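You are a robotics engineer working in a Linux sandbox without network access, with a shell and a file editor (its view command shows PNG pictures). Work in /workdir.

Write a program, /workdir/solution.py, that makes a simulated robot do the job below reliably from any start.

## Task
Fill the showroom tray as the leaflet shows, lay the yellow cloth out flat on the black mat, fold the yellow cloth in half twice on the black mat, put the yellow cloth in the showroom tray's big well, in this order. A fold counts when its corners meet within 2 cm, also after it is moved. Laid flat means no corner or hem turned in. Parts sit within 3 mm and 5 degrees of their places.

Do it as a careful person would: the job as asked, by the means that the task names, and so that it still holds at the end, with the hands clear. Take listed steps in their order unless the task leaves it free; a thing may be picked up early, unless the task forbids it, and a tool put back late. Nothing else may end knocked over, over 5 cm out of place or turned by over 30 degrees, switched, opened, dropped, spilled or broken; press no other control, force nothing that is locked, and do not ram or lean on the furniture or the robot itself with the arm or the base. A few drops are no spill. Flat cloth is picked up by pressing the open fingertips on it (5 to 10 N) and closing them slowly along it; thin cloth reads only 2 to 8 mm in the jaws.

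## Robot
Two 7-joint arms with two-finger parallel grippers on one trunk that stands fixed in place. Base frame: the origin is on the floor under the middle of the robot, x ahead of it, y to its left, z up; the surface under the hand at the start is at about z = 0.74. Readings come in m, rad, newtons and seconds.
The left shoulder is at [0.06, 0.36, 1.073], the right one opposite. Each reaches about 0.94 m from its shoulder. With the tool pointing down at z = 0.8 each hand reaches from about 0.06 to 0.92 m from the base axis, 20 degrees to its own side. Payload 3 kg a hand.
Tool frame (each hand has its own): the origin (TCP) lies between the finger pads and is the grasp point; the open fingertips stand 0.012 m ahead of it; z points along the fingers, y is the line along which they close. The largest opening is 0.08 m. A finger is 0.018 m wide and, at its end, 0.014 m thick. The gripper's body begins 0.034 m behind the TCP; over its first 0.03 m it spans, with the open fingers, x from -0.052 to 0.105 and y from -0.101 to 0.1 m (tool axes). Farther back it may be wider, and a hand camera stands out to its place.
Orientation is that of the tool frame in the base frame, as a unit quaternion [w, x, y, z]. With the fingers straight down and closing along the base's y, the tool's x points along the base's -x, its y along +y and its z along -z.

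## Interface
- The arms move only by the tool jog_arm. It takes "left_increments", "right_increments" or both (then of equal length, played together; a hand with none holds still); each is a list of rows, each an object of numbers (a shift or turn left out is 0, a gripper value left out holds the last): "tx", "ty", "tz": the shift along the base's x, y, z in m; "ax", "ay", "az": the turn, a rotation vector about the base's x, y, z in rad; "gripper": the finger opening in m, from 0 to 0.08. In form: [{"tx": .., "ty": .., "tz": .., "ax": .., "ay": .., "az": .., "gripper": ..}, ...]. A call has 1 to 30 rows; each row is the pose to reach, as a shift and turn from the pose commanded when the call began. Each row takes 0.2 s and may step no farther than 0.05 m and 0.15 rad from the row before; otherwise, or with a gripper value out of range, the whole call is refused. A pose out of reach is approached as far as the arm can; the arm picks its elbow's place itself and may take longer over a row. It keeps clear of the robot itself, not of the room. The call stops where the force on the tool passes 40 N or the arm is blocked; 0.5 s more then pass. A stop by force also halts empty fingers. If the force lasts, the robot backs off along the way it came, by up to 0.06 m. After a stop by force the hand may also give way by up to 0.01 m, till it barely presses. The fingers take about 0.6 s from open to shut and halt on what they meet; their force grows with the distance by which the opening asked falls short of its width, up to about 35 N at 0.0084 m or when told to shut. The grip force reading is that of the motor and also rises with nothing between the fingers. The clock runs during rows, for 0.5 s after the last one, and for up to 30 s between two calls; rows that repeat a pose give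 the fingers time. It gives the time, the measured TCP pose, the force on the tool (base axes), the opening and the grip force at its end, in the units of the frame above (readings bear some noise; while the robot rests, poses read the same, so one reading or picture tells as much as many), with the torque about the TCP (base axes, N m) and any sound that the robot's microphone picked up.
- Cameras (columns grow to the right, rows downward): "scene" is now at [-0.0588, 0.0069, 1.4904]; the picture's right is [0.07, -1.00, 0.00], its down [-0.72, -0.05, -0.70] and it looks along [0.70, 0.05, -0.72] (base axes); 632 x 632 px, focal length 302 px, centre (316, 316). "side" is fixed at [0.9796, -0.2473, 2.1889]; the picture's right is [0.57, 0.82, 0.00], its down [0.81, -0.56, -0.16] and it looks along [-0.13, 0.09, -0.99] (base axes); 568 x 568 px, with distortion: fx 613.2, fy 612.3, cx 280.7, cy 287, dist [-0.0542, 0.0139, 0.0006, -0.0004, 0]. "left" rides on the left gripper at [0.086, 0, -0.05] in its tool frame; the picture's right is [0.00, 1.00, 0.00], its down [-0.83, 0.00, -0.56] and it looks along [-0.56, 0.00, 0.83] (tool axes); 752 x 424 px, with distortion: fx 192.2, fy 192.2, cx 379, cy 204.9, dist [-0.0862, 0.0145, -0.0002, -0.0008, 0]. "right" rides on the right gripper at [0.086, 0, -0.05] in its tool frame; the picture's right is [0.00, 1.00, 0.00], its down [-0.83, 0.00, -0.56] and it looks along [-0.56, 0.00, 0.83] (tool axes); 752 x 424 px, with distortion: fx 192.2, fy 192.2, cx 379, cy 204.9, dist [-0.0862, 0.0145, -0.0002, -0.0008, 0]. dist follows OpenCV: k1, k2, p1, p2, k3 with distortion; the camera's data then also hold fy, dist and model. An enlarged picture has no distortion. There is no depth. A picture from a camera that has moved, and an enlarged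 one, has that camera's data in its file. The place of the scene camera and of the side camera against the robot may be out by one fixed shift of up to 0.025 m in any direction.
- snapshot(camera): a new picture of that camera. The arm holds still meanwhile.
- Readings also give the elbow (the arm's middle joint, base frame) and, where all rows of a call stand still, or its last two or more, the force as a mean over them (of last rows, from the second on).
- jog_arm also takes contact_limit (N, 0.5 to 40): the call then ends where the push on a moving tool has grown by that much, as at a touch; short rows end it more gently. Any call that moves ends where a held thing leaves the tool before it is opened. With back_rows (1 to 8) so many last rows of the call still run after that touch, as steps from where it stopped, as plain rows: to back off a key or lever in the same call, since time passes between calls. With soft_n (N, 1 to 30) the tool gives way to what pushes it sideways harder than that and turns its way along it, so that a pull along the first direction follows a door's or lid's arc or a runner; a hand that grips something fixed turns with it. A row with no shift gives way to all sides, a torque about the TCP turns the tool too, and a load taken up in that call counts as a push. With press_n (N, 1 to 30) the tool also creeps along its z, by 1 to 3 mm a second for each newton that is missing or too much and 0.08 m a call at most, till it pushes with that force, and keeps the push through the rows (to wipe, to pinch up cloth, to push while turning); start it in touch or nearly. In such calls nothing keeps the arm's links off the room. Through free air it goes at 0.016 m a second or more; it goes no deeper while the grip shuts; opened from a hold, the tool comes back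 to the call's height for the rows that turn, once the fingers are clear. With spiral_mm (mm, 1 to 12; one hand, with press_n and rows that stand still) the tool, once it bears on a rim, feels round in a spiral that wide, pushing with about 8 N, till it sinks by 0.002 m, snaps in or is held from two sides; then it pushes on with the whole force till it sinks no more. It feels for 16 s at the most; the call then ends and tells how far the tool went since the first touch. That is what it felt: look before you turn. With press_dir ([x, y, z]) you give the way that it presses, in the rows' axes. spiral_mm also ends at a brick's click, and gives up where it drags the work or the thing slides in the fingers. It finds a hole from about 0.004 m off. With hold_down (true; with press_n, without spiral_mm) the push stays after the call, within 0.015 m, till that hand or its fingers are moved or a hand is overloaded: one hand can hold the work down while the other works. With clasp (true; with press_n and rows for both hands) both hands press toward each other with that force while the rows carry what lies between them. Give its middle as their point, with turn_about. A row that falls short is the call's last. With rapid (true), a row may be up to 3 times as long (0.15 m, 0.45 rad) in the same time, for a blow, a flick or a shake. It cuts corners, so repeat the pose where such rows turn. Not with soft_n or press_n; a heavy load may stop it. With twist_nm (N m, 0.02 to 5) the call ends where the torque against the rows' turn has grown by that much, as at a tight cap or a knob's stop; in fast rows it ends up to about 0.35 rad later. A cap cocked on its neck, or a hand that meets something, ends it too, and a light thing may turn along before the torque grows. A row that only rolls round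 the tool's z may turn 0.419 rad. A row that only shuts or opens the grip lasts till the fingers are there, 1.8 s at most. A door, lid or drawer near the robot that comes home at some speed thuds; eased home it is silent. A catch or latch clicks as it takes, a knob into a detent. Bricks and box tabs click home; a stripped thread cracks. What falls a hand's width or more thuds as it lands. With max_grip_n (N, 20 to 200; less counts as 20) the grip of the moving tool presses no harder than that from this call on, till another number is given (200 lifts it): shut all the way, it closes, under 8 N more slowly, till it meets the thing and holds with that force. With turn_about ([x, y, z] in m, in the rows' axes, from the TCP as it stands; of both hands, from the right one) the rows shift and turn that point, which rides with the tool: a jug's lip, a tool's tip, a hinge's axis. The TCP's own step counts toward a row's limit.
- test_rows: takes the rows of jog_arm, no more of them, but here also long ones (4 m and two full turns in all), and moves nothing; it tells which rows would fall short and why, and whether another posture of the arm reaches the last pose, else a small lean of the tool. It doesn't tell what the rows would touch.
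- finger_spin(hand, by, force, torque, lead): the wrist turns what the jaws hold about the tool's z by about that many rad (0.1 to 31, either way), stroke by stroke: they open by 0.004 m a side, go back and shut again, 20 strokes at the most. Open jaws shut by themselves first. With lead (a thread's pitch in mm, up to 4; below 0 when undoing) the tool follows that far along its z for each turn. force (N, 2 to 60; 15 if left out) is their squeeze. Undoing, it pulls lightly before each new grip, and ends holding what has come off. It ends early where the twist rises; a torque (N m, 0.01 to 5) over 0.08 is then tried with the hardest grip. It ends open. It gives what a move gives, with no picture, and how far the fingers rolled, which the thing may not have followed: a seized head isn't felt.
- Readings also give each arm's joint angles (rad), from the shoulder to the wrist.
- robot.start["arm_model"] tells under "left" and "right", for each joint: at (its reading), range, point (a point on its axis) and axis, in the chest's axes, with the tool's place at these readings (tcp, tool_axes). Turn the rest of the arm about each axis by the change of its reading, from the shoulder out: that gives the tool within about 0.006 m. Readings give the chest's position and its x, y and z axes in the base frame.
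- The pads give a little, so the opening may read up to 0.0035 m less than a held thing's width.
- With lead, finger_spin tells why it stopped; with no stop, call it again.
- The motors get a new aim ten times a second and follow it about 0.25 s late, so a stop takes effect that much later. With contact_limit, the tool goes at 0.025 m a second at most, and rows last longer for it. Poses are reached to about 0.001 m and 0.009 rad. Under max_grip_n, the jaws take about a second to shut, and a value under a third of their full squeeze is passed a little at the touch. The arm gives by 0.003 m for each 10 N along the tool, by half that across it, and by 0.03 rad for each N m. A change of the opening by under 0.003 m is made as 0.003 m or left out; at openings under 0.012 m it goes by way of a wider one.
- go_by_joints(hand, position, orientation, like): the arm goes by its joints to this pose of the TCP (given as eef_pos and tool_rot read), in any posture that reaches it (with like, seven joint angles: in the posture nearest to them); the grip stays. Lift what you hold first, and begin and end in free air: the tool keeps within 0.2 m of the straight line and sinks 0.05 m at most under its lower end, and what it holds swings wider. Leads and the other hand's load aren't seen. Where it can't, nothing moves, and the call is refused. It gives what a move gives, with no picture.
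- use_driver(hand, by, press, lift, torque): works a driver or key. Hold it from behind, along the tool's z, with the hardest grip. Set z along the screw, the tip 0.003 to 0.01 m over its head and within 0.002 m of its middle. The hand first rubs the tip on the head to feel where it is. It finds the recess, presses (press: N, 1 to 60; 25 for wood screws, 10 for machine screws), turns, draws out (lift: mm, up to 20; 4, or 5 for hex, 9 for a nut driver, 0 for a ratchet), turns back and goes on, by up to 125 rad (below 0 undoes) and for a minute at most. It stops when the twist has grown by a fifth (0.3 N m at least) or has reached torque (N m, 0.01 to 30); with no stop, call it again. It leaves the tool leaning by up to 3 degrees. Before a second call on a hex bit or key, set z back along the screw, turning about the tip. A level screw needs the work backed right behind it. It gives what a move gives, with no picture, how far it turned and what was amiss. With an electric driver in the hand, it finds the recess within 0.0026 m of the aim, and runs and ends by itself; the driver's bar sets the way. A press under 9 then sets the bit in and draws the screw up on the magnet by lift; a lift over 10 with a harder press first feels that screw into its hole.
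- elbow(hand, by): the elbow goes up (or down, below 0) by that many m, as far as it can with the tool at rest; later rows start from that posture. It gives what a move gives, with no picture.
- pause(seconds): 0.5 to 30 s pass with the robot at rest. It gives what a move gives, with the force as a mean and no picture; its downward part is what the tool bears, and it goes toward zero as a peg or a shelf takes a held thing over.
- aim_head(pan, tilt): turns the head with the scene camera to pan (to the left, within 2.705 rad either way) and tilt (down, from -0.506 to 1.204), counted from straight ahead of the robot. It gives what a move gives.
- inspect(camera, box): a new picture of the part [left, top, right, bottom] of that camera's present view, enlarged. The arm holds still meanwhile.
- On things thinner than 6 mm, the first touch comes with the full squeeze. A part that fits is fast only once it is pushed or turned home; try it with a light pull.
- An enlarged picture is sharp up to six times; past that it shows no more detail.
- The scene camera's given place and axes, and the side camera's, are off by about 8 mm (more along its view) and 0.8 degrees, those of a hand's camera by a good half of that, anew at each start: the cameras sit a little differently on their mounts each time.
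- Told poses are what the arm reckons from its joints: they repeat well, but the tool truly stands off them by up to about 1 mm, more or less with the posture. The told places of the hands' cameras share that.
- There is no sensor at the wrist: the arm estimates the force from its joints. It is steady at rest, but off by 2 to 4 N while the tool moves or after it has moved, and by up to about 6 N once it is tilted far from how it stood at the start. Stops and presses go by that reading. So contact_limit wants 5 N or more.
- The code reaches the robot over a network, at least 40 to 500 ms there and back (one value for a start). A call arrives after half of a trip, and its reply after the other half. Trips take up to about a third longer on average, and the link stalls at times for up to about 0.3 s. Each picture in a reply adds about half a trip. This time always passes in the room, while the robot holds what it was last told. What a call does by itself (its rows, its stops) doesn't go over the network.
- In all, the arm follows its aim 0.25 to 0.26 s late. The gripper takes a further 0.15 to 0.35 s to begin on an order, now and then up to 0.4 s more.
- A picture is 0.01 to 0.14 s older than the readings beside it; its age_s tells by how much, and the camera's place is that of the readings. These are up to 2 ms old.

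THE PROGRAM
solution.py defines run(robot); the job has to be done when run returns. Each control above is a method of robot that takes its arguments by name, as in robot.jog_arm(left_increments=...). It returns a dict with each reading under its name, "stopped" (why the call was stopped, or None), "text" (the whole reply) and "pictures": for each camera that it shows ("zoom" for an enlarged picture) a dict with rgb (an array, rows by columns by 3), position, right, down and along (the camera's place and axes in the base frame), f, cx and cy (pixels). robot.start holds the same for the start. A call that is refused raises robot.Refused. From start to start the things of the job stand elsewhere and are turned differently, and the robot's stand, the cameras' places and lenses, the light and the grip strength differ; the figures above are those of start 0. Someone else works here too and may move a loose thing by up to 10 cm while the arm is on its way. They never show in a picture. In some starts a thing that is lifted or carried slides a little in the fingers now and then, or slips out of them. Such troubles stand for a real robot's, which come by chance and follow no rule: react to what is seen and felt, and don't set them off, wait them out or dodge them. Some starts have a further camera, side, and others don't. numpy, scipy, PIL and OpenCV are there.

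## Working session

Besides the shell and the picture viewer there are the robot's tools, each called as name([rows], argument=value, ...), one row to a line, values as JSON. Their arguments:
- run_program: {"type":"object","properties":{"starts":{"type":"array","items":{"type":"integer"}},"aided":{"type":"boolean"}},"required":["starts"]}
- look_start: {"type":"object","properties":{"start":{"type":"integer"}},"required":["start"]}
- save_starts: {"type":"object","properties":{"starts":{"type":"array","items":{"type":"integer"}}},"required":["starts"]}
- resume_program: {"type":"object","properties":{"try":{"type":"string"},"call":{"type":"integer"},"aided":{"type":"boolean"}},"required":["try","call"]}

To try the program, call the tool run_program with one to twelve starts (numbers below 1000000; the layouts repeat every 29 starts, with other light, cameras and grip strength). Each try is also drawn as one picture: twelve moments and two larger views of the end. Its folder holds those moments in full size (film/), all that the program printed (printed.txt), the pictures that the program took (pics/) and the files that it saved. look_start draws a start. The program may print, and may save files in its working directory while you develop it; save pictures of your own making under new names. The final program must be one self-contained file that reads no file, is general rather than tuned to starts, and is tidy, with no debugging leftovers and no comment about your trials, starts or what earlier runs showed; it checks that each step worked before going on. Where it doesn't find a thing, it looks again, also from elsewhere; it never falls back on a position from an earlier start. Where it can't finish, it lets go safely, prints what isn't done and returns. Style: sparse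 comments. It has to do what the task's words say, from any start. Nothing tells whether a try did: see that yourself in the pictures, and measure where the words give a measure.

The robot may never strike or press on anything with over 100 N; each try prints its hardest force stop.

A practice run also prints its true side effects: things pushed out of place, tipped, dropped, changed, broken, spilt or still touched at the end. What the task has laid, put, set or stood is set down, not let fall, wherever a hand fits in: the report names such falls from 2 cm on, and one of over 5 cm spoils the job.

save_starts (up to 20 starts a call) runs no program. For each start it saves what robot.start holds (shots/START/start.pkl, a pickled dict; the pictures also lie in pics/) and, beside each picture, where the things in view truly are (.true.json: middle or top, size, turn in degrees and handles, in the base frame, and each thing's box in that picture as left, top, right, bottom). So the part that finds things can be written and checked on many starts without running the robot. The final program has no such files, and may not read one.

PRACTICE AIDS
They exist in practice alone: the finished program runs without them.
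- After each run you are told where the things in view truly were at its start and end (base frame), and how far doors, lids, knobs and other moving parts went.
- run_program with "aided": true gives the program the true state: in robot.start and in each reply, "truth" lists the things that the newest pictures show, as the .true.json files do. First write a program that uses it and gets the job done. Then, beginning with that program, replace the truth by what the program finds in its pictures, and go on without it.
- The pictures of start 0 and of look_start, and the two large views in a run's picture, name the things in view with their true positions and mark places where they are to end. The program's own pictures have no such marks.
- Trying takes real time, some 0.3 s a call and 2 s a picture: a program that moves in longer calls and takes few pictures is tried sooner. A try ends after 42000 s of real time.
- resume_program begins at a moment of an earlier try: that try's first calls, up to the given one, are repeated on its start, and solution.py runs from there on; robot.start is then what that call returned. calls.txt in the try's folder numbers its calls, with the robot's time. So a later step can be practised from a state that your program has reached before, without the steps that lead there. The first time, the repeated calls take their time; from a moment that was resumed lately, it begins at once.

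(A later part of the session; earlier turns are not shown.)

run_program(starts=[145,146,147,148,149,150,151,152,153,154,155,156], aided=true)

```text
start 145: the program ran to its end; ended at 35 s after 26 calls; force stops 0; side effects: none; picture: runs/080_start145/film.png
truly, at the start (base frame, m): small cleaner bottle middle [0.645, -0.198, 0.78], turned -129.0 degrees; round watch charger middle [0.862, -0.05, 0.746], turned 97.0 degrees; green watch head middle [0.747, -0.205, 0.745], turned -100.0 degrees; green strap pack middle [0.697, 0.03, 0.772], turned -19.0 degrees; round watch charger middle [0.663, -0.105, 0.746], turned -9.0 degrees; purple watch head middle [0.725, -0.14, 0.745], turned -1.0 degrees; purple strap pack middle [0.719, -0.044, 0.772], turned -171.0 degrees; round watch charger middle [0.812, 0.021, 0.746], turned 145.0 degrees; orange watch head middle [0.568, -0.189, 0.745], turned -154.0 degrees; orange strap pack middle [0.785, -0.127, 0.772], turned -156.0 degrees; round watch charger middle [0.634, -0.016, 0.746], turned -162.0 degrees; red watch head middle [0.561, -0.063, 0.745], turned 131.0 degrees; red strap pack middle [0.787, -0.056, 0.772], turned -68.0 degrees; yellow cloth middle [0.757, 0.263, 0.759], its own corners [[0.731, 0.367, 0.743], [0.724, 0.287, 0.743], [0.747, 0.14, 0.743], [0.69, 0.222, 0.756]], 25% lying open; black mat top [0.73, 0.24, 0.742], turned -90.0 degrees; showroom tray's big well top [0.638, -0.335, 0.748], turned -90.0 degrees
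truly, at the end (base frame, m): small cleaner bottle middle [0.645, -0.198, 0.78], turned -129.0 degrees; round watch charger middle [0.862, -0.05, 0.746], turned 97.0 degrees; green watch head middle [0.747, -0.205, 0.745], turned -100.0 degrees; green strap pack middle [0.697, 0.03, 0.772], turned -19.0 degrees; round watch charger middle [0.663, -0.105, 0.746], turned -9.0 degrees; purple watch head middle [0.725, -0.14, 0.745], turned -1.0 degrees; purple strap pack middle [0.719, -0.044, 0.772], turned -171.0 degrees; round watch charger middle [0.812, 0.021, 0.746], turned 145.0 degrees; orange watch head middle [0.568, -0.189, 0.745], turned -154.0 degrees; orange strap pack middle [0.785, -0.127, 0.772], turned -156.0 degrees; round watch charger middle [0.634, -0.016, 0.746], turned -162.0 degrees; red watch head middle [0.561, -0.063, 0.745], turned 131.0 degrees; red strap pack middle [0.787, -0.056, 0.772], turned -68.0 degrees; yellow cloth middle [0.757, 0.263, 0.759], its own corners [[0.731, 0.367, 0.743], [0.724, 0.287, 0.743], [0.747, 0.14, 0.743], [0.69, 0.222, 0.756]], 25% lying open; black mat top [0.73, 0.24, 0.742], turned -90.0 degrees; showroom tray's big well top [0.638, -0.335, 0.748], turned -90.0 degrees
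ValueError('The truth value of an array with more than one element is ambiguous. Use a.any() or a.all()')

start 146: the program ran to its end; ended at 38 s after 25 calls; force stops 0; side effects: none; picture: runs/080_start146/film.png
truly, at the start (base frame, m): small cleaner bottle middle [0.679, 0.065, 0.78], turned 163.0 degrees; round watch charger middle [0.832, 0.011, 0.746], turned 148.0 degrees; green watch head middle [0.709, -0.142, 0.745], turned -85.0 degrees; green strap pack middle [0.742, -0.014, 0.772], turned -132.0 degrees; round watch charger middle [0.561, -0.092, 0.746], turned 47.0 degrees; purple watch head middle [0.871, -0.069, 0.745], turned -19.0 degrees; purple strap pack middle [0.59, 0.061, 0.772], turned -162.0 degrees; round watch charger middle [0.632, -0.087, 0.746], turned -157.0 degrees; orange watch head middle [0.645, -0.025, 0.745], turned 94.0 degrees; orange strap pack middle [0.863, -0.132, 0.772], turned 0.0 degrees; round watch charger middle [0.767, 0.049, 0.746], turned -39.0 degrees; red watch head middle [0.603, -0.156, 0.745], turned -119.0 degrees; red strap pack middle [0.539, 0.065, 0.772], turned -93.0 degrees; yellow cloth middle [0.74, 0.292, 0.757], its own corners [[0.699, 0.39, 0.743], [0.716, 0.303, 0.744], [0.758, 0.149, 0.743], [0.662, 0.289, 0.746]], 28% lying open; black mat top [0.73, 0.29, 0.742], turned -90.0 degrees; showroom tray's big well top [0.638, -0.285, 0.748], turned -90.0 degrees
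truly, at the end (base frame, m): small cleaner bottle middle [0.679, 0.065, 0.78], turned 163.0 degrees; round watch charger middle [0.832, 0.011, 0.746], turned 148.0 degrees; green watch head middle [0.709, -0.142, 0.745], turned -85.0 degrees; green strap pack middle [0.742, -0.014, 0.772], turned -132.0 degrees; round watch charger middle [0.561, -0.092, 0.746], turned 47.0 degrees; purple watch head middle [0.871, -0.069, 0.745], turned -19.0 degrees; purple strap pack middle [0.59, 0.061, 0.772], turned -162.0 degrees; round watch charger middle [0.632, -0.087, 0.746], turned -157.0 degrees; orange watch head middle [0.645, -0.025, 0.745], turned 94.0 degrees; orange strap pack middle [0.863, -0.132, 0.772], turned 0.0 degrees; round watch charger middle [0.767, 0.049, 0.746], turned -39.0 degrees; red watch head middle [0.603, -0.156, 0.745], turned -119.0 degrees; red strap pack middle [0.539, 0.065, 0.772], turned -93.0 degrees; yellow cloth middle [0.74, 0.292, 0.757], its own corners [[0.699, 0.39, 0.743], [0.716, 0.303, 0.744], [0.758, 0.149, 0.743], [0.662, 0.289, 0.746]], 28% lying open; black mat top [0.73, 0.29, 0.742], turned -90.0 degrees; showroom tray's big well top [0.638, -0.285, 0.748], turned -90.0 degrees
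ValueError('The truth value of an array with more than one element is ambiguous. Use a.any() or a.all()')

start 147: the program ran to its end; ended at 37 s after 23 calls; force stops 0; side effects: none; picture: runs/080_start147/film.png
truly, at the start (base frame, m): small cleaner bottle middle [0.648, 0.009, 0.78], turned -90.0 degrees; round watch charger middle [0.641, -0.091, 0.746], turned -127.0 degrees; green watch head middle [0.739, -0.189, 0.745], turned -66.0 degrees; green strap pack middle [0.827, -0.135, 0.772], turned -6.0 degrees; round watch charger middle [0.646, -0.157, 0.746], turned -91.0 degrees; purple watch head middle [0.907, -0.109, 0.745], turned -22.0 degrees; purple strap pack middle [0.698, -0.002, 0.772], turned 73.0 degrees; round watch charger middle [0.751, -0.104, 0.746], turned 109.0 degrees; orange watch head middle [0.587, -0.002, 0.745], turned 110.0 degrees; orange strap pack middle [0.813, -0.076, 0.772], turned -42.0 degrees; round watch charger middle [0.841, -0.205, 0.746], turned 114.0 degrees; red watch head middle [0.829, 0.014, 0.745], turned 110.0 degrees; red strap pack middle [0.754, -0.027, 0.772], turned -106.0 degrees; yellow cloth middle [0.786, 0.245, 0.761], its own corners [[0.817, 0.328, 0.743], [0.79, 0.24, 0.743], [0.709, 0.143, 0.743], [0.723, 0.296, 0.744]], 28% lying open; black mat top [0.78, 0.24, 0.742], turned -90.0 degrees; showroom tray's big well top [0.688, -0.335, 0.748], turned -90.0 degrees
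truly, at the end (base frame, m): small cleaner bottle middle [0.648, 0.009, 0.78], turned -90.0 degrees; round watch charger middle [0.641, -0.091, 0.746], turned -127.0 degrees; green watch head middle [0.739, -0.189, 0.745], turned -66.0 degrees; green strap pack middle [0.827, -0.135, 0.772], turned -6.0 degrees; round watch charger middle [0.646, -0.157, 0.746], turned -91.0 degrees; purple watch head middle [0.907, -0.109, 0.745], turned -22.0 degrees; purple strap pack middle [0.698, -0.002, 0.772], turned 73.0 degrees; round watch charger middle [0.751, -0.104, 0.746], turned 109.0 degrees; orange watch head middle [0.587, -0.002, 0.745], turned 110.0 degrees; orange strap pack middle [0.813, -0.076, 0.772], turned -42.0 degrees; round watch charger middle [0.841, -0.205, 0.746], turned 114.0 degrees; red watch head middle [0.829, 0.014, 0.745], turned 110.0 degrees; red strap pack middle [0.754, -0.027, 0.772], turned -106.0 degrees; yellow cloth middle [0.786, 0.245, 0.761], its own corners [[0.817, 0.328, 0.743], [0.79, 0.24, 0.743], [0.709, 0.143, 0.743], [0.723, 0.296, 0.744]], 28% lying open; black mat top [0.78, 0.24, 0.742], turned -90.0 degrees; showroom tray's big well top [0.688, -0.335, 0.748], turned -90.0 degrees
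ValueError('The truth value of an array with more than one element is ambiguous. Use a.any() or a.all()')

start 148: the program ran to its end; ended at 37 s after 24 calls; force stops 0; side effects: none; picture: runs/080_start148/film.png
truly, at the start (base frame, m): small cleaner bottle middle [0.714, -0.177, 0.78], turned 123.0 degrees; round watch charger middle [0.664, -0.283, 0.746], turned 71.0 degrees; green watch head middle [0.769, -0.3, 0.745], turned -76.0 degrees; green strap pack middle [0.76, -0.129, 0.772], turned 174.0 degrees; round watch charger middle [0.833, -0.244, 0.746], turned -59.0 degrees; purple watch head middle [0.878, -0.3, 0.745], turned -2.0 degrees; purple strap pack middle [0.65, -0.225, 0.772], turned -36.0 degrees; round watch charger middle [0.699, -0.114, 0.746], turned 104.0 degrees; orange watch head middle [0.812, -0.18, 0.745], turned 79.0 degrees; orange strap pack middle [0.924, -0.305, 0.772], turned 92.0 degrees; round watch charger middle [0.91, -0.195, 0.746], turned 9.0 degrees; red watch head middle [0.598, -0.158, 0.745], turned -95.0 degrees; red strap pack middle [0.826, -0.116, 0.772], turned -77.0 degrees; yellow cloth middle [0.739, 0.133, 0.761], its own corners [[0.773, 0.215, 0.743], [0.738, 0.133, 0.743], [0.673, 0.02, 0.743], [0.699, 0.187, 0.745]], 25% lying open; black mat top [0.78, 0.14, 0.742], turned -90.0 degrees; showroom tray's big well top [0.688, -0.435, 0.748], turned -90.0 degrees
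truly, at the end (base frame, m): small cleaner bottle middle [0.714, -0.177, 0.78], turned 123.0 degrees; round watch charger middle [0.664, -0.283, 0.746], turned 71.0 degrees; green watch head middle [0.769, -0.3, 0.745], turned -76.0 degrees; green strap pack middle [0.76, -0.129, 0.772], turned 174.0 degrees; round watch charger middle [0.833, -0.244, 0.746], turned -59.0 degrees; purple watch head middle [0.878, -0.3, 0.745], turned -2.0 degrees; purple strap pack middle [0.65, -0.225, 0.772], turned -36.0 degrees; round watch charger middle [0.699, -0.114, 0.746], turned 104.0 degrees; orange watch head middle [0.812, -0.18, 0.745], turned 79.0 degrees; orange strap pack middle [0.924, -0.305, 0.772], turned 92.0 degrees; round watch charger middle [0.91, -0.195, 0.746], turned 9.0 degrees; red watch head middle [0.598, -0.158, 0.745], turned -95.0 degrees; red strap pack middle [0.826, -0.116, 0.772], turned -77.0 degrees; yellow cloth middle [0.739, 0.133, 0.761], its own corners [[0.773, 0.215, 0.743], [0.738, 0.133, 0.743], [0.673, 0.02, 0.743], [0.699, 0.187, 0.745]], 25% lying open; black mat top [0.78, 0.14, 0.742], turned -90.0 degrees; showroom tray's big well top [0.688, -0.435, 0.748], turned -90.0 degrees
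ValueError('The truth value of an array with more than one element is ambiguous. Use a.any() or a.all()')

start 149: the program ran to its end; ended at 37 s after 25 calls; force stops 0; side effects: none; picture: runs/080_start149/film.png
truly, at the start (base frame, m): small cleaner bottle middle [0.65, 0.018, 0.78], turned -12.0 degrees; round watch charger middle [0.543, -0.195, 0.746], turned -93.0 degrees; green watch head middle [0.722, -0.16, 0.745], turned -65.0 degrees; green strap pack middle [0.76, -0.044, 0.772], turned 175.0 degrees; round watch charger middle [0.666, -0.039, 0.746], turned -144.0 degrees; purple watch head middle [0.585, -0.11, 0.745], turned 81.0 degrees; purple strap pack middle [0.772, 0.011, 0.772], turned -96.0 degrees; round watch charger middle [0.871, -0.038, 0.746], turned -129.0 degrees; orange watch head middle [0.644, -0.181, 0.745], turned 4.0 degrees; orange strap pack middle [0.823, -0.197, 0.772], turned 28.0 degrees; round watch charger middle [0.57, 0.005, 0.746], turned 158.0 degrees; red watch head middle [0.842, -0.123, 0.745], turned -14.0 degrees; red strap pack middle [0.651, -0.103, 0.772], turned -28.0 degrees; yellow cloth middle [0.761, 0.232, 0.762], its own corners [[0.765, 0.32, 0.743], [0.759, 0.231, 0.743], [0.727, 0.109, 0.743], [0.701, 0.264, 0.743]], 25% lying open; black mat top [0.73, 0.24, 0.742], turned -90.0 degrees; showroom tray's big well top [0.638, -0.335, 0.748], turned -90.0 degrees
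truly, at the end (base frame, m): small cleaner bottle middle [0.65, 0.018, 0.78], turned -12.0 degrees; round watch charger middle [0.543, -0.195, 0.746], turned -93.0 degrees; green watch head middle [0.722, -0.16, 0.745], turned -65.0 degrees; green strap pack middle [0.76, -0.044, 0.772], turned 175.0 degrees; round watch charger middle [0.666, -0.039, 0.746], turned -144.0 degrees; purple watch head middle [0.585, -0.11, 0.745], turned 81.0 degrees; purple strap pack middle [0.772, 0.011, 0.772], turned -96.0 degrees; round watch charger middle [0.871, -0.038, 0.746], turned -129.0 degrees; orange watch head middle [0.644, -0.181, 0.745], turned 4.0 degrees; orange strap pack middle [0.823, -0.197, 0.772], turned 28.0 degrees; round watch charger middle [0.57, 0.005, 0.746], turned 158.0 degrees; red watch head middle [0.842, -0.123, 0.745], turned -14.0 degrees; red strap pack middle [0.651, -0.103, 0.772], turned -28.0 degrees; yellow cloth middle [0.761, 0.232, 0.762], its own corners [[0.765, 0.32, 0.743], [0.759, 0.231, 0.743], [0.727, 0.109, 0.743], [0.701, 0.264, 0.743]], 25% lying open; black mat top [0.73, 0.24, 0.742], turned -90.0 degrees; showroom tray's big well top [0.638, -0.335, 0.748], turned -90.0 degrees
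ValueError('The truth value of an array with more than one element is ambiguous. Use a.any() or a.all()')

start 150: the program ran to its end; ended at 45 s after 25 calls; force stops 0; side effects: none; picture: runs/080_start150/film.png
truly, at the start (base frame, m): small cleaner bottle middle [0.69, 0.039, 0.78], turned -2.0 degrees; round watch charger middle [0.572, -0.066, 0.746], turned 121.0 degrees; green watch head middle [0.74, -0.127, 0.745], turned -86.0 degrees; green strap pack middle [0.686, -0.083, 0.772], turned 87.0 degrees; round watch charger middle [0.682, -0.016, 0.746], turned 125.0 degrees; purple watch head middle [0.629, -0.125, 0.745], turned 177.0 degrees; purple strap pack middle [0.841, 0.002, 0.772], turned -88.0 degrees; round watch charger middle [0.62, 0.021, 0.746], turned -17.0 degrees; orange watch head middle [0.558, -0.137, 0.745], turned -86.0 degrees; orange strap pack middle [0.775, -0.001, 0.772], turned 31.0 degrees; round watch charger middle [0.559, 0.064, 0.746], turned -28.0 degrees; red watch head middle [0.876, -0.127, 0.745], turned 87.0 degrees; red strap pack middle [0.812, -0.113, 0.772], turned 106.0 degrees; yellow cloth middle [0.713, 0.288, 0.758], its own corners [[0.732, 0.367, 0.743], [0.719, 0.275, 0.743], [0.65, 0.158, 0.743], [0.661, 0.35, 0.755]], 30% lying open; black mat top [0.73, 0.29, 0.742], turned -90.0 degrees; showroom tray's big well top [0.638, -0.285, 0.748], turned -90.0 degrees
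truly, at the end (base frame, m): small cleaner bottle middle [0.69, 0.039, 0.78], turned -2.0 degrees; round watch charger middle [0.572, -0.066, 0.746], turned 121.0 degrees; green watch head middle [0.74, -0.127, 0.745], turned -86.0 degrees; green strap pack middle [0.686, -0.083, 0.772], turned 87.0 degrees; round watch charger middle [0.682, -0.016, 0.746], turned 125.0 degrees; purple watch head middle [0.629, -0.125, 0.745], turned 177.0 degrees; purple strap pack middle [0.841, 0.002, 0.772], turned -88.0 degrees; round watch charger middle [0.62, 0.021, 0.746], turned -17.0 degrees; orange watch head middle [0.558, -0.137, 0.745], turned -86.0 degrees; orange strap pack middle [0.775, -0.001, 0.772], turned 31.0 degrees; round watch charger middle [0.559, 0.064, 0.746], turned -28.0 degrees; red watch head middle [0.876, -0.127, 0.745], turned 87.0 degrees; red strap pack middle [0.812, -0.113, 0.772], turned 106.0 degrees; yellow cloth middle [0.713, 0.288, 0.758], its own corners [[0.732, 0.367, 0.743], [0.719, 0.275, 0.743], [0.65, 0.158, 0.743], [0.661, 0.35, 0.755]], 30% lying open; black mat top [0.73, 0.29, 0.742], turned -90.0 degrees; showroom tray's big well top [0.638, -0.285, 0.748], turned -90.0 degrees
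ValueError('The truth value of an array with more than one element is ambiguous. Use a.any() or a.all()')

start 151: the program ran to its end; ended at 46 s after 25 calls; force stops 0; side effects: none; picture: runs/080_start151/film.png
truly, at the start (base frame, m): small cleaner bottle middle [0.754, -0.111, 0.78], turned 4.0 degrees; round watch charger middle [0.56, -0.032, 0.746], turned 36.0 degrees; green watch head middle [0.697, -0.251, 0.745], turned -60.0 degrees; green strap pack middle [0.619, -0.041, 0.772], turned 58.0 degrees; round watch charger middle [0.71, -0.178, 0.746], turned 35.0 degrees; purple watch head middle [0.758, -0.251, 0.745], turned -84.0 degrees; purple strap pack middle [0.592, -0.173, 0.772], turned -26.0 degrees; round watch charger middle [0.846, -0.129, 0.746], turned -1.0 degrees; orange watch head middle [0.561, -0.233, 0.745], turned -67.0 degrees; orange strap pack middle [0.592, -0.116, 0.772], turned -109.0 degrees; round watch charger middle [0.74, -0.037, 0.746], turned 90.0 degrees; red watch head middle [0.902, -0.203, 0.745], turned -11.0 degrees; red strap pack middle [0.855, -0.043, 0.772], turned 50.0 degrees; yellow cloth middle [0.659, 0.204, 0.757], its own corners [[0.702, 0.307, 0.743], [0.677, 0.217, 0.742], [0.602, 0.062, 0.743], [0.58, 0.235, 0.747]], 28% lying open; black mat top [0.73, 0.19, 0.742], turned -90.0 degrees; showroom tray's big well top [0.638, -0.385, 0.748], turned -90.0 degrees
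truly, at the end (base frame, m): small cleaner bottle middle [0.754, -0.111, 0.78], turned 4.0 degrees; round watch charger middle [0.56, -0.032, 0.746], turned 36.0 degrees; green watch head middle [0.697, -0.251, 0.745], turned -60.0 degrees; green strap pack middle [0.619, -0.041, 0.772], turned 58.0 degrees; round watch charger middle [0.71, -0.178, 0.746], turned 35.0 degrees; purple watch head middle [0.758, -0.251, 0.745], turned -84.0 degrees; purple strap pack middle [0.592, -0.173, 0.772], turned -26.0 degrees; round watch charger middle [0.846, -0.129, 0.746], turned -1.0 degrees; orange watch head middle [0.561, -0.233, 0.745], turned -67.0 degrees; orange strap pack middle [0.592, -0.116, 0.772], turned -109.0 degrees; round watch charger middle [0.74, -0.037, 0.746], turned 90.0 degrees; red watch head middle [0.902, -0.203, 0.745], turned -11.0 degrees; red strap pack middle [0.855, -0.043, 0.772], turned 50.0 degrees; yellow cloth middle [0.659, 0.204, 0.757], its own corners [[0.702, 0.307, 0.743], [0.677, 0.217, 0.742], [0.602, 0.062, 0.743], [0.58, 0.235, 0.747]], 28% lying open; black mat top [0.73, 0.19, 0.742], turned -90.0 degrees; showroom tray's big well top [0.638, -0.385, 0.748], turned -90.0 degrees
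ValueError('The truth value of an array with more than one element is ambiguous. Use a.any() or a.all()')

start 152: the program ran to its end; ended at 41 s after 23 calls; force stops 0; side effects: none; picture: runs/080_start152/film.png
truly, at the start (base frame, m): small cleaner bottle middle [0.604, -0.153, 0.78], turned 39.0 degrees; round watch charger middle [0.762, -0.116, 0.746], turned -78.0 degrees; green watch head middle [0.767, -0.26, 0.745], turned -89.0 degrees; green strap pack middle [0.923, -0.236, 0.772], turned -151.0 degrees; round watch charger middle [0.612, -0.092, 0.746], turned -167.0 degrees; purple watch head middle [0.706, -0.119, 0.745], turned 89.0 degrees; purple strap pack middle [0.673, -0.178, 0.772], turned -157.0 degrees; round watch charger middle [0.819, -0.017, 0.746], turned -28.0 degrees; orange watch head middle [0.836, -0.225, 0.745], turned -8.0 degrees; orange strap pack middle [0.741, -0.035, 0.772], turned -70.0 degrees; round watch charger middle [0.829, -0.147, 0.746], turned -154.0 degrees; red watch head middle [0.621, -0.254, 0.745], turned -96.0 degrees; red strap pack middle [0.741, -0.182, 0.772], turned -101.0 degrees; yellow cloth middle [0.75, 0.19, 0.763], its own corners [[0.782, 0.283, 0.743], [0.75, 0.196, 0.744], [0.662, 0.105, 0.743], [0.665, 0.169, 0.755]], 23% lying open; black mat top [0.78, 0.19, 0.742], turned -90.0 degrees; showroom tray's big well top [0.688, -0.385, 0.748], turned -90.0 degrees
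truly, at the end (base frame, m): small cleaner bottle middle [0.604, -0.153, 0.78], turned 39.0 degrees; round watch charger middle [0.762, -0.116, 0.746], turned -78.0 degrees; green watch head middle [0.767, -0.26, 0.745], turned -89.0 degrees; green strap pack middle [0.923, -0.236, 0.772], turned -151.0 degrees; round watch charger middle [0.612, -0.092, 0.746], turned -167.0 degrees; purple watch head middle [0.706, -0.119, 0.745], turned 89.0 degrees; purple strap pack middle [0.673, -0.178, 0.772], turned -157.0 degrees; round watch charger middle [0.819, -0.017, 0.746], turned -28.0 degrees; orange watch head middle [0.836, -0.225, 0.745], turned -8.0 degrees; orange strap pack middle [0.741, -0.035, 0.772], turned -70.0 degrees; round watch charger middle [0.829, -0.147, 0.746], turned -154.0 degrees; red watch head middle [0.621, -0.254, 0.745], turned -96.0 degrees; red strap pack middle [0.741, -0.182, 0.772], turned -101.0 degrees; yellow cloth middle [0.75, 0.19, 0.763], its own corners [[0.782, 0.283, 0.743], [0.75, 0.196, 0.744], [0.662, 0.105, 0.743], [0.665, 0.169, 0.755]], 23% lying open; showroom tray's big well top [0.688, -0.385, 0.748], turned -90.0 degrees; showroom tray middle [0.77, -0.425, 0.754], turned -90.0 degrees
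ValueError('The truth value of an array with more than one element is ambiguous. Use a.any() or a.all()')

start 153: the program ran to its end; ended at 39 s after 25 calls; force stops 0; side effects: none; picture: runs/080_start153/film.png
truly, at the start (base frame, m): small cleaner bottle middle [0.724, -0.179, 0.78], turned 157.0 degrees; round watch charger middle [0.813, -0.094, 0.746], turned -17.0 degrees; green watch head middle [0.745, -0.253, 0.745], turned -81.0 degrees; green strap pack middle [0.585, -0.066, 0.772], turned -159.0 degrees; round watch charger middle [0.824, -0.174, 0.746], turned 167.0 degrees; purple watch head middle [0.735, -0.107, 0.745], turned 72.0 degrees; purple strap pack middle [0.552, -0.17, 0.772], turned 172.0 degrees; round watch charger middle [0.779, -0.034, 0.746], turned 32.0 degrees; orange watch head middle [0.553, -0.239, 0.745], turned 109.0 degrees; orange strap pack middle [0.525, -0.041, 0.772], turned 93.0 degrees; round watch charger middle [0.625, -0.157, 0.746], turned 159.0 degrees; red watch head middle [0.644, -0.247, 0.745], turned -153.0 degrees; red strap pack middle [0.696, -0.013, 0.772], turned 151.0 degrees; yellow cloth middle [0.673, 0.205, 0.76], its own corners [[0.641, 0.293, 0.743], [0.652, 0.21, 0.743], [0.705, 0.072, 0.743], [0.593, 0.205, 0.753]], 28% lying open; black mat top [0.73, 0.19, 0.742], turned -90.0 degrees; showroom tray's big well top [0.638, -0.385, 0.748], turned -90.0 degrees
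truly, at the end (base frame, m): small cleaner bottle middle [0.724, -0.179, 0.78], turned 157.0 degrees; round watch charger middle [0.813, -0.094, 0.746], turned -17.0 degrees; green watch head middle [0.745, -0.253, 0.745], turned -81.0 degrees; green strap pack middle [0.585, -0.066, 0.772], turned -159.0 degrees; round watch charger middle [0.824, -0.174, 0.746], turned 167.0 degrees; purple watch head middle [0.735, -0.107, 0.745], turned 72.0 degrees; purple strap pack middle [0.552, -0.17, 0.772], turned 172.0 degrees; round watch charger middle [0.779, -0.034, 0.746], turned 32.0 degrees; orange watch head middle [0.553, -0.239, 0.745], turned 109.0 degrees; orange strap pack middle [0.525, -0.041, 0.772], turned 93.0 degrees; round watch charger middle [0.625, -0.157, 0.746], turned 159.0 degrees; red watch head middle [0.644, -0.247, 0.745], turned -153.0 degrees; red strap pack middle [0.696, -0.013, 0.772], turned 151.0 degrees; yellow cloth middle [0.673, 0.205, 0.76], its own corners [[0.641, 0.293, 0.743], [0.652, 0.21, 0.743], [0.705, 0.072, 0.743], [0.593, 0.205, 0.753]], 28% lying open; black mat top [0.73, 0.19, 0.742], turned -90.0 degrees; showroom tray's big well top [0.638, -0.385, 0.748], turned -90.0 degrees
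ValueError('The truth value of an array with more than one element is ambiguous. Use a.any() or a.all()')

start 154: the program ran to its end; ended at 37 s after 26 calls; force stops 0; side effects: none; picture: runs/080_start154/film.png
truly, at the start (base frame, m): small cleaner bottle middle [0.73, -0.048, 0.78], turned -48.0 degrees; round watch charger middle [0.648, -0.053, 0.746], turned 93.0 degrees; green watch head middle [0.708, -0.19, 0.745], turned -86.0 degrees; green strap pack middle [0.847, -0.052, 0.772], turned -18.0 degrees; round watch charger middle [0.608, -0.191, 0.746], turned 22.0 degrees; purple watch head middle [0.811, -0.186, 0.745], turned 3.0 degrees; purple strap pack middle [0.695, 0.028, 0.772], turned -106.0 degrees; round watch charger middle [0.636, -0.11, 0.746], turned 170.0 degrees; orange watch head middle [0.758, -0.118, 0.745], turned -154.0 degrees; orange strap pack middle [0.759, -0.207, 0.772], turned -94.0 degrees; round watch charger middle [0.572, -0.1, 0.746], turned 0.0 degrees; red watch head middle [0.854, -0.114, 0.745], turned 129.0 degrees; red strap pack middle [0.594, 0.017, 0.772], turned -64.0 degrees; yellow cloth middle [0.724, 0.243, 0.76], its own corners [[0.724, 0.34, 0.743], [0.71, 0.249, 0.743], [0.711, 0.106, 0.743], [0.654, 0.266, 0.744]], 28% lying open; black mat top [0.73, 0.24, 0.742], turned -90.0 degrees; showroom tray's big well top [0.638, -0.335, 0.748], turned -90.0 degrees
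truly, at the end (base frame, m): small cleaner bottle middle [0.73, -0.048, 0.78], turned -48.0 degrees; round watch charger middle [0.648, -0.053, 0.746], turned 93.0 degrees; green watch head middle [0.708, -0.19, 0.745], turned -86.0 degrees; green strap pack middle [0.847, -0.052, 0.772], turned -18.0 degrees; round watch charger middle [0.608, -0.191, 0.746], turned 22.0 degrees; purple watch head middle [0.811, -0.186, 0.745], turned 3.0 degrees; purple strap pack middle [0.695, 0.028, 0.772], turned -106.0 degrees; round watch charger middle [0.636, -0.11, 0.746], turned 170.0 degrees; orange watch head middle [0.758, -0.118, 0.745], turned -154.0 degrees; orange strap pack middle [0.759, -0.207, 0.772], turned -94.0 degrees; round watch charger middle [0.572, -0.1, 0.746], turned 0.0 degrees; red watch head middle [0.854, -0.114, 0.745], turned 129.0 degrees; red strap pack middle [0.594, 0.017, 0.772], turned -64.0 degrees; yellow cloth middle [0.724, 0.243, 0.76], its own corners [[0.724, 0.34, 0.743], [0.71, 0.249, 0.743], [0.711, 0.106, 0.743], [0.654, 0.266, 0.744]], 28% lying open; black mat top [0.73, 0.24, 0.742], turned -90.0 degrees; showroom tray's big well top [0.638, -0.335, 0.748], turned -90.0 degrees
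ValueError('The truth value of an array with more than one element is ambiguous. Use a.any() or a.all()')

start 155: the program ran to its end; ended at 38 s after 26 calls; force stops 0; side effects: none; picture: runs/080_start155/film.png
truly, at the start (base frame, m): small cleaner bottle middle [0.573, 0.038, 0.78], turned 170.0 degrees; round watch charger middle [0.85, 0.075, 0.746], turned 47.0 degrees; green watch head middle [0.738, -0.096, 0.745], turned -82.0 degrees; green strap pack middle [0.642, -0.073, 0.772], turned 72.0 degrees; round watch charger middle [0.75, -0.023, 0.746], turned 80.0 degrees; purple watch head middle [0.761, 0.103, 0.745], turned 130.0 degrees; purple strap pack middle [0.56, 0.111, 0.772], turned -86.0 degrees; round watch charger middle [0.856, -0.106, 0.746], turned 33.0 degrees; orange watch head middle [0.554, -0.018, 0.745], turned -90.0 degrees; orange strap pack middle [0.845, -0.04, 0.772], turned -91.0 degrees; round watch charger middle [0.664, -0.014, 0.746], turned -95.0 degrees; red watch head middle [0.691, 0.103, 0.745], turned -147.0 degrees; red strap pack middle [0.684, 0.042, 0.772], turned 39.0 degrees; yellow cloth middle [0.777, 0.354, 0.765], its own corners [[0.808, 0.446, 0.743], [0.766, 0.363, 0.743], [0.708, 0.252, 0.743], [0.719, 0.4, 0.745]], 25% lying open; black mat top [0.73, 0.34, 0.742], turned -90.0 degrees; showroom tray's big well top [0.638, -0.235, 0.748], turned -90.0 degrees
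truly, at the end (base frame, m): small cleaner bottle middle [0.573, 0.038, 0.78], turned 170.0 degrees; round watch charger middle [0.85, 0.075, 0.746], turned 47.0 degrees; green watch head middle [0.738, -0.096, 0.745], turned -82.0 degrees; green strap pack middle [0.642, -0.073, 0.772], turned 72.0 degrees; round watch charger middle [0.75, -0.023, 0.746], turned 80.0 degrees; purple watch head middle [0.761, 0.103, 0.745], turned 130.0 degrees; purple strap pack middle [0.56, 0.111, 0.772], turned -86.0 degrees; round watch charger middle [0.856, -0.106, 0.746], turned 33.0 degrees; orange watch head middle [0.554, -0.018, 0.745], turned -90.0 degrees; orange strap pack middle [0.845, -0.04, 0.772], turned -91.0 degrees; round watch charger middle [0.664, -0.014, 0.746], turned -95.0 degrees; red watch head middle [0.691, 0.103, 0.745], turned -147.0 degrees; red strap pack middle [0.684, 0.042, 0.772], turned 39.0 degrees; yellow cloth middle [0.777, 0.354, 0.765], its own corners [[0.808, 0.446, 0.743], [0.766, 0.363, 0.743], [0.708, 0.252, 0.743], [0.719, 0.4, 0.745]], 25% lying open; black mat top [0.73, 0.34, 0.742], turned -90.0 degrees; showroom tray's big well top [0.638, -0.235, 0.748], turned -90.0 degrees
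ValueError('The truth value of an array with more than one element is ambiguous. Use a.any() or a.all()')

start 156: the program ran to its end; ended at 39 s after 25 calls; force stops 0; side effects: none; picture: runs/080_start156/film.png
truly, at the start (base frame, m): small cleaner bottle middle [0.755, -0.072, 0.78], turned 15.0 degrees; round watch charger middle [0.652, -0.127, 0.746], turned -147.0 degrees; green watch head middle [0.679, -0.202, 0.745], turned -105.0 degrees; green strap pack middle [0.595, -0.06, 0.772], turned 173.0 degrees; round watch charger middle [0.847, -0.204, 0.746], turned 52.0 degrees; purple watch head middle [0.848, -0.031, 0.745], turned -30.0 degrees; purple strap pack middle [0.683, 0.022, 0.772], turned -103.0 degrees; round watch charger middle [0.667, -0.052, 0.746], turned -122.0 degrees; orange watch head middle [0.596, -0.201, 0.745], turned -43.0 degrees; orange strap pack middle [0.821, -0.129, 0.772], turned -135.0 degrees; round watch charger middle [0.736, 0.004, 0.746], turned -23.0 degrees; red watch head middle [0.596, 0.019, 0.745], turned 115.0 degrees; red strap pack middle [0.881, -0.145, 0.772], turned 171.0 degrees; yellow cloth middle [0.765, 0.223, 0.76], its own corners [[0.766, 0.321, 0.743], [0.743, 0.246, 0.743], [0.748, 0.087, 0.743], [0.702, 0.25, 0.746]], 27% lying open; black mat top [0.73, 0.24, 0.742], turned -90.0 degrees; showroom tray's big well top [0.638, -0.335, 0.748], turned -90.0 degrees
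truly, at the end (base frame, m): small cleaner bottle middle [0.755, -0.072, 0.78], turned 15.0 degrees; round watch charger middle [0.652, -0.127, 0.746], turned -147.0 degrees; green watch head middle [0.679, -0.202, 0.745], turned -105.0 degrees; green strap pack middle [0.595, -0.06, 0.772], turned 173.0 degrees; round watch charger middle [0.847, -0.204, 0.746], turned 52.0 degrees; purple watch head middle [0.848, -0.031, 0.745], turned -30.0 degrees; purple strap pack middle [0.683, 0.022, 0.772], turned -103.0 degrees; round watch charger middle [0.667, -0.052, 0.746], turned -122.0 degrees; orange watch head middle [0.596, -0.201, 0.745], turned -43.0 degrees; orange strap pack middle [0.821, -0.129, 0.772], turned -135.0 degrees; round watch charger middle [0.736, 0.004, 0.746], turned -23.0 degrees; red watch head middle [0.596, 0.019, 0.745], turned 115.0 degrees; red strap pack middle [0.881, -0.145, 0.772], turned 171.0 degrees; yellow cloth middle [0.765, 0.223, 0.76], its own corners [[0.766, 0.321, 0.743], [0.743, 0.246, 0.743], [0.748, 0.087, 0.743], [0.702, 0.25, 0.746]], 27% lying open; black mat top [0.73, 0.24, 0.742], turned -90.0 degrees; showroom tray's big well top [0.638, -0.335, 0.748], turned -90.0 degrees
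ValueError('The truth value of an array with more than one element is ambiguous. Use a.any() or a.all()')
```

```bash
cd /workdir && ls runs | tail -15 && tail -30 runs/080_start145/log.txt; tail -30 runs/080_start145/printed.txt; wc -l src/*.py dev/*.py
```

```text
077_start125
078_start125
079_start125
080_start145
080_start146
080_start147
080_start148
080_start149
080_start150
080_start151
080_start152
080_start153
080_start154
080_start155
080_start156
Traceback (most recent call last):
  File "solution.py", line 2368, in guarded
    end = job(robot)
  File "solution.py", line 2454, in job
    rig = Rig(robot); room = Room(rig); fill_tray(room)
                                        ~~~~~~~~~^^^^^^
  File "solution.py", line 2257, in fill_tray
    room.find_tray()
    ~~~~~~~~~~~~~~^^
  File "solution.py", line 984, in find_tray
    fit([self.tray], views, cameras=[arm.camera], reaches=(0.012, 0.012, 0.008, 0.005, 0.003, 0.002, 0.001, 0.001))
    ~~~^^^^^^^^^^^^^^^^^^^^^^^^^^^^^^^^^^^^^^^^^^^^^^^^^^^^^^^^^^^^^^^^^^^^^^^^^^^^^^^^^^^^^^^^^^^^^^^^^^^^^^^^^^^^
  File "solution.py", line 599, in fit
    edges = find_edges(view, thing, others, reach)
  File "solution.py", line 546, in find_edges
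    mask = hidden.copy() if covers else hidden
                            ^^^^^^
ValueError: The truth value of an array with more than one element is ambiguous. Use a.any() or a.all()
ValueError('The truth value of an array with more than one element is ambiguous. Use a.any() or a.all()')
   323 src/a_core.py
   464 src/b_see.py
   315 src/c_room.py
   504 src/d_tray.py
   645 src/e_cloth.py
    41 src/f_main.py
     6 dev/addbase.py
    69 dev/base.py
    12 dev/bases.py
     2 dev/bases_data.py
    30 dev/c1.py
     9 dev/c10.py
     8 dev/c11.py
    12 dev/c12.py
     7 dev/c13.py
     9 dev/c14.py
     8 dev/c15.py
    12 dev/c16.py
    15 dev/c17.py
    10 dev/c18.py
     8 dev/c19.py
    45 dev/c2.py
     7 dev/c20.py
    37 dev/c3.py
     8 dev/c4.py
    12 dev/c5.py
    33 dev/c6.py
    16 dev/c7.py
    13 dev/c8.py
     7 dev/c9.py
     4 dev/callat.py
   243 dev/cl.py
     7 dev/crop.py
    36 dev/dbg.py
    48 dev/e1.py
    26 dev/e10.py
    21 dev/e11.py
    34 dev/e2.py
    26 dev/e3.py
    28 dev/e4.py
    10 dev/e5.py
    24 dev/e6.py
    21 dev/e7.py
    30 dev/e8.py
    26 dev/e9.py
     8 dev/ed.py
    15 dev/exp.py
    17 dev/heaps.py
    68 dev/hooks.py
    23 dev/ik.py
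     4 dev/k1.py
    11 dev/k2.py
    15 dev/k3.py
    34 dev/m_cloth.py
    23 dev/m_fall.py
    11 dev/m_tray.py
    15 dev/mont.py
    32 dev/off.py
    20 dev/own.py
    36 dev/pairs.py
    23 dev/q.py
    18 dev/reach.py
    19 dev/res.py
    10 dev/summ.py
    50 dev/t1.py
    16 dev/t10.py
    24 dev/t11.py
    14 dev/t12.py
    14 dev/t13.py
    10 dev/t14.py
    12 dev/t15.py
    13 dev/t16.py
    23 dev/t17.py
    21 dev/t18.py
    44 dev/t19.py
    16 dev/t2.py
    13 dev/t20.py
    14 dev/t21.py
    10 dev/t22.py
    33 dev/t3.py
    26 dev/t4.py
    30 dev/t5.py
    15 dev/t6.py
    25 dev/t7.py
    15 dev/t8.py
    11 dev/t9.py
     7 dev/truth.py
    18 dev/u.py
    20 dev/u2.py
    13 dev/v1.py
     9 dev/vw.py
    20 dev/w.py
    26 dev/w_clamp.py
    20 dev/w_tow.py
    37 dev/x.py
    67 dev/y.py
     6 dev/z.py
  4365 total
```

```bash
cd /workdir && cat dev/mk.sh dev/b.sh dev/r.sh dev/k2.py dev/m_cloth.py && grep -hoE '^[A-Z_, ]+ =' src/*.py | tr -d '=' | tr ',' '\n' | tr -d ' ' | sort | uniq -d
```

```text
#!/bin/bash
cd /workdir; cat src/*.py dev/dbg.py dev/hooks.py dev/bases_data.py dev/res.py $(for j in $@; do echo dev/$j.py; done) > solution.py; python3 -m py_compile solution.py; date
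#!/bin/bash
# cloth part of the logs of the last batch
cd /workdir; date; n=${1:-$(ls runs | tail -1 | cut -c1-3)}
for r in runs/${n}_*; do echo "=== $r $(grep -c MOVE $r/log.txt) moves"; if grep -q 'TRAY FILLED' $r/log.txt; then sed -n '/TRAY FILLED/,$p' $r/log.txt; else tail -n 12 $r/log.txt; fi | grep -v 'as much as was asked\|^  File\|^    \|Traceback\| > spread' | cut -c1-170; done
#!/bin/bash
cd /workdir; date; r=$(ls -d runs/* | tail -1); echo $r; grep -v 'as much as was asked' $r/log.txt | cut -c1-420; tail -n 1 $r/calls.txt; cp $r/sheet.png tmp/m1.png

def job(robot):
    rig = Rig(robot); room = Room(rig); fill_tray(room)
    print('%.0f' % SPY[0].t, 'TRAY FILLED')
    pickle.dump(dict(start={k: robot.start[k] for k in ('arm_model', 'chest position')}, cams={c.name: (c.mount.tolist(), c.gain.tolist()) for c in (rig.head, rig.left.camera, rig.right.camera)},
                     well=room.tray.pos.tolist(), leaflet=[v.tolist() for v in room.leaflet]), open('base.pkl', 'wb'))
    F = Folder(room)
    try: F.finish()
    finally: print('front', room.front, 'mat', room.mat.pos)
    clear_hands(room); return 'done'
def run(robot): guarded(robot, job)

def gaps4():
    c = SPY[0].own(); return np.round([norm(c[i] - c[j]) * 1000 for i, j in ((0, 1), (1, 2), (2, 3), (3, 0), (0, 2), (1, 3))]).astype(int)
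_note = note
def note(tag, *a):
    if tag == 'look':
        o, F = a; c = SPY[0].cloth
        print('%.0f' % SPY[0].t, 'LOOK f%d' % F.folds, '%.0f%%' % (o.area / 0.000729), 'at', np.round(o.middle * 1000).astype(int), 'sides', np.round(o.sides * 1000).astype(int), 'diag', np.round(np.linalg.norm(o.corners[:2] - o.corners[2:], axis=1) * 1000).astype(int), 'dent %.0f bulge %.0f' % (o.dent * 1000, o.bulge * 1000), '| open', c['lies_open'], 'gaps', gaps4(), 'top', c['top_z'], *([np.round(SPY[0].own() * 1000).astype(int).tolist()] if F.folds else []))
        top('%d' % SPY[0].t, o); STUCK.append(SPY[0].t)
        if len(STUCK) > 3 and STUCK[-1] == STUCK[-3]: raise Trouble('stuck')
        if len(STUCK) >= LIMIT[0]: raise Trouble('limit')
    elif tag == 'hanging':
        SHOTS.append(a[0].rgb[..., ::-1].copy()); sheet()
    elif tag == 'corner':
        v, near, c = a; im = v.rgb[..., ::-1].copy(); cv2.circle(im, tuple(int(x) for x in v.project(at(c, 0.744))), 6, (0, 0, 255), 2)
        SHOTS.append(im); sheet(); print('    corner', np.round(c * 1000), 'expected', np.round(near * 1000), np.round(SPY[0].own() * 1000).astype(int).tolist())
    elif tag == 'under':
        SHOTS.append(a[0].rgb[:, 164:588, ::-1].copy()); sheet(); print('    under %.2f' % a[1], gaps4())
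    elif tag in ('shoved', 'open'):
        if 'trace' in globals(): trace(tag, a[0], a[0].rig.left.camera if tag == 'shoved' else a[0].rig.right.camera)
    elif tag == 'landed':
        LAND.append('%.0f:' % a[0] + ','.join('%.1f/%.1f' % (arm.read('ft_force')[2], 1000 * (arm.pos[2] - p[2])) for arm, p in a[1].items()))
    elif tag == 'pinched':
        print('    pinched', *a, '|', *LAND); LAND.clear()
    else: _note(tag, *a)
def wrapped(name):
    plain = getattr(Folder, name)
    def f(self, *a, **k):
        print('%.0f' % SPY[0].t, ' >', name, *[np.round(x, 3) for x in a if isinstance(x, np.ndarray)]); r = plain(self, *a, **k)
        if STOP and name == STOP[0]: self.look(); raise Trouble('stop')
        return r
    setattr(Folder, name, f)
LAND = []; LIMIT = [32]; STOP = []; STUCK = []
for _n in ('spread', 'smooth', 'move', 'fetch', 'fold_once', 'fold_again', 'shove', 'stow'): wrapped(_n)
```

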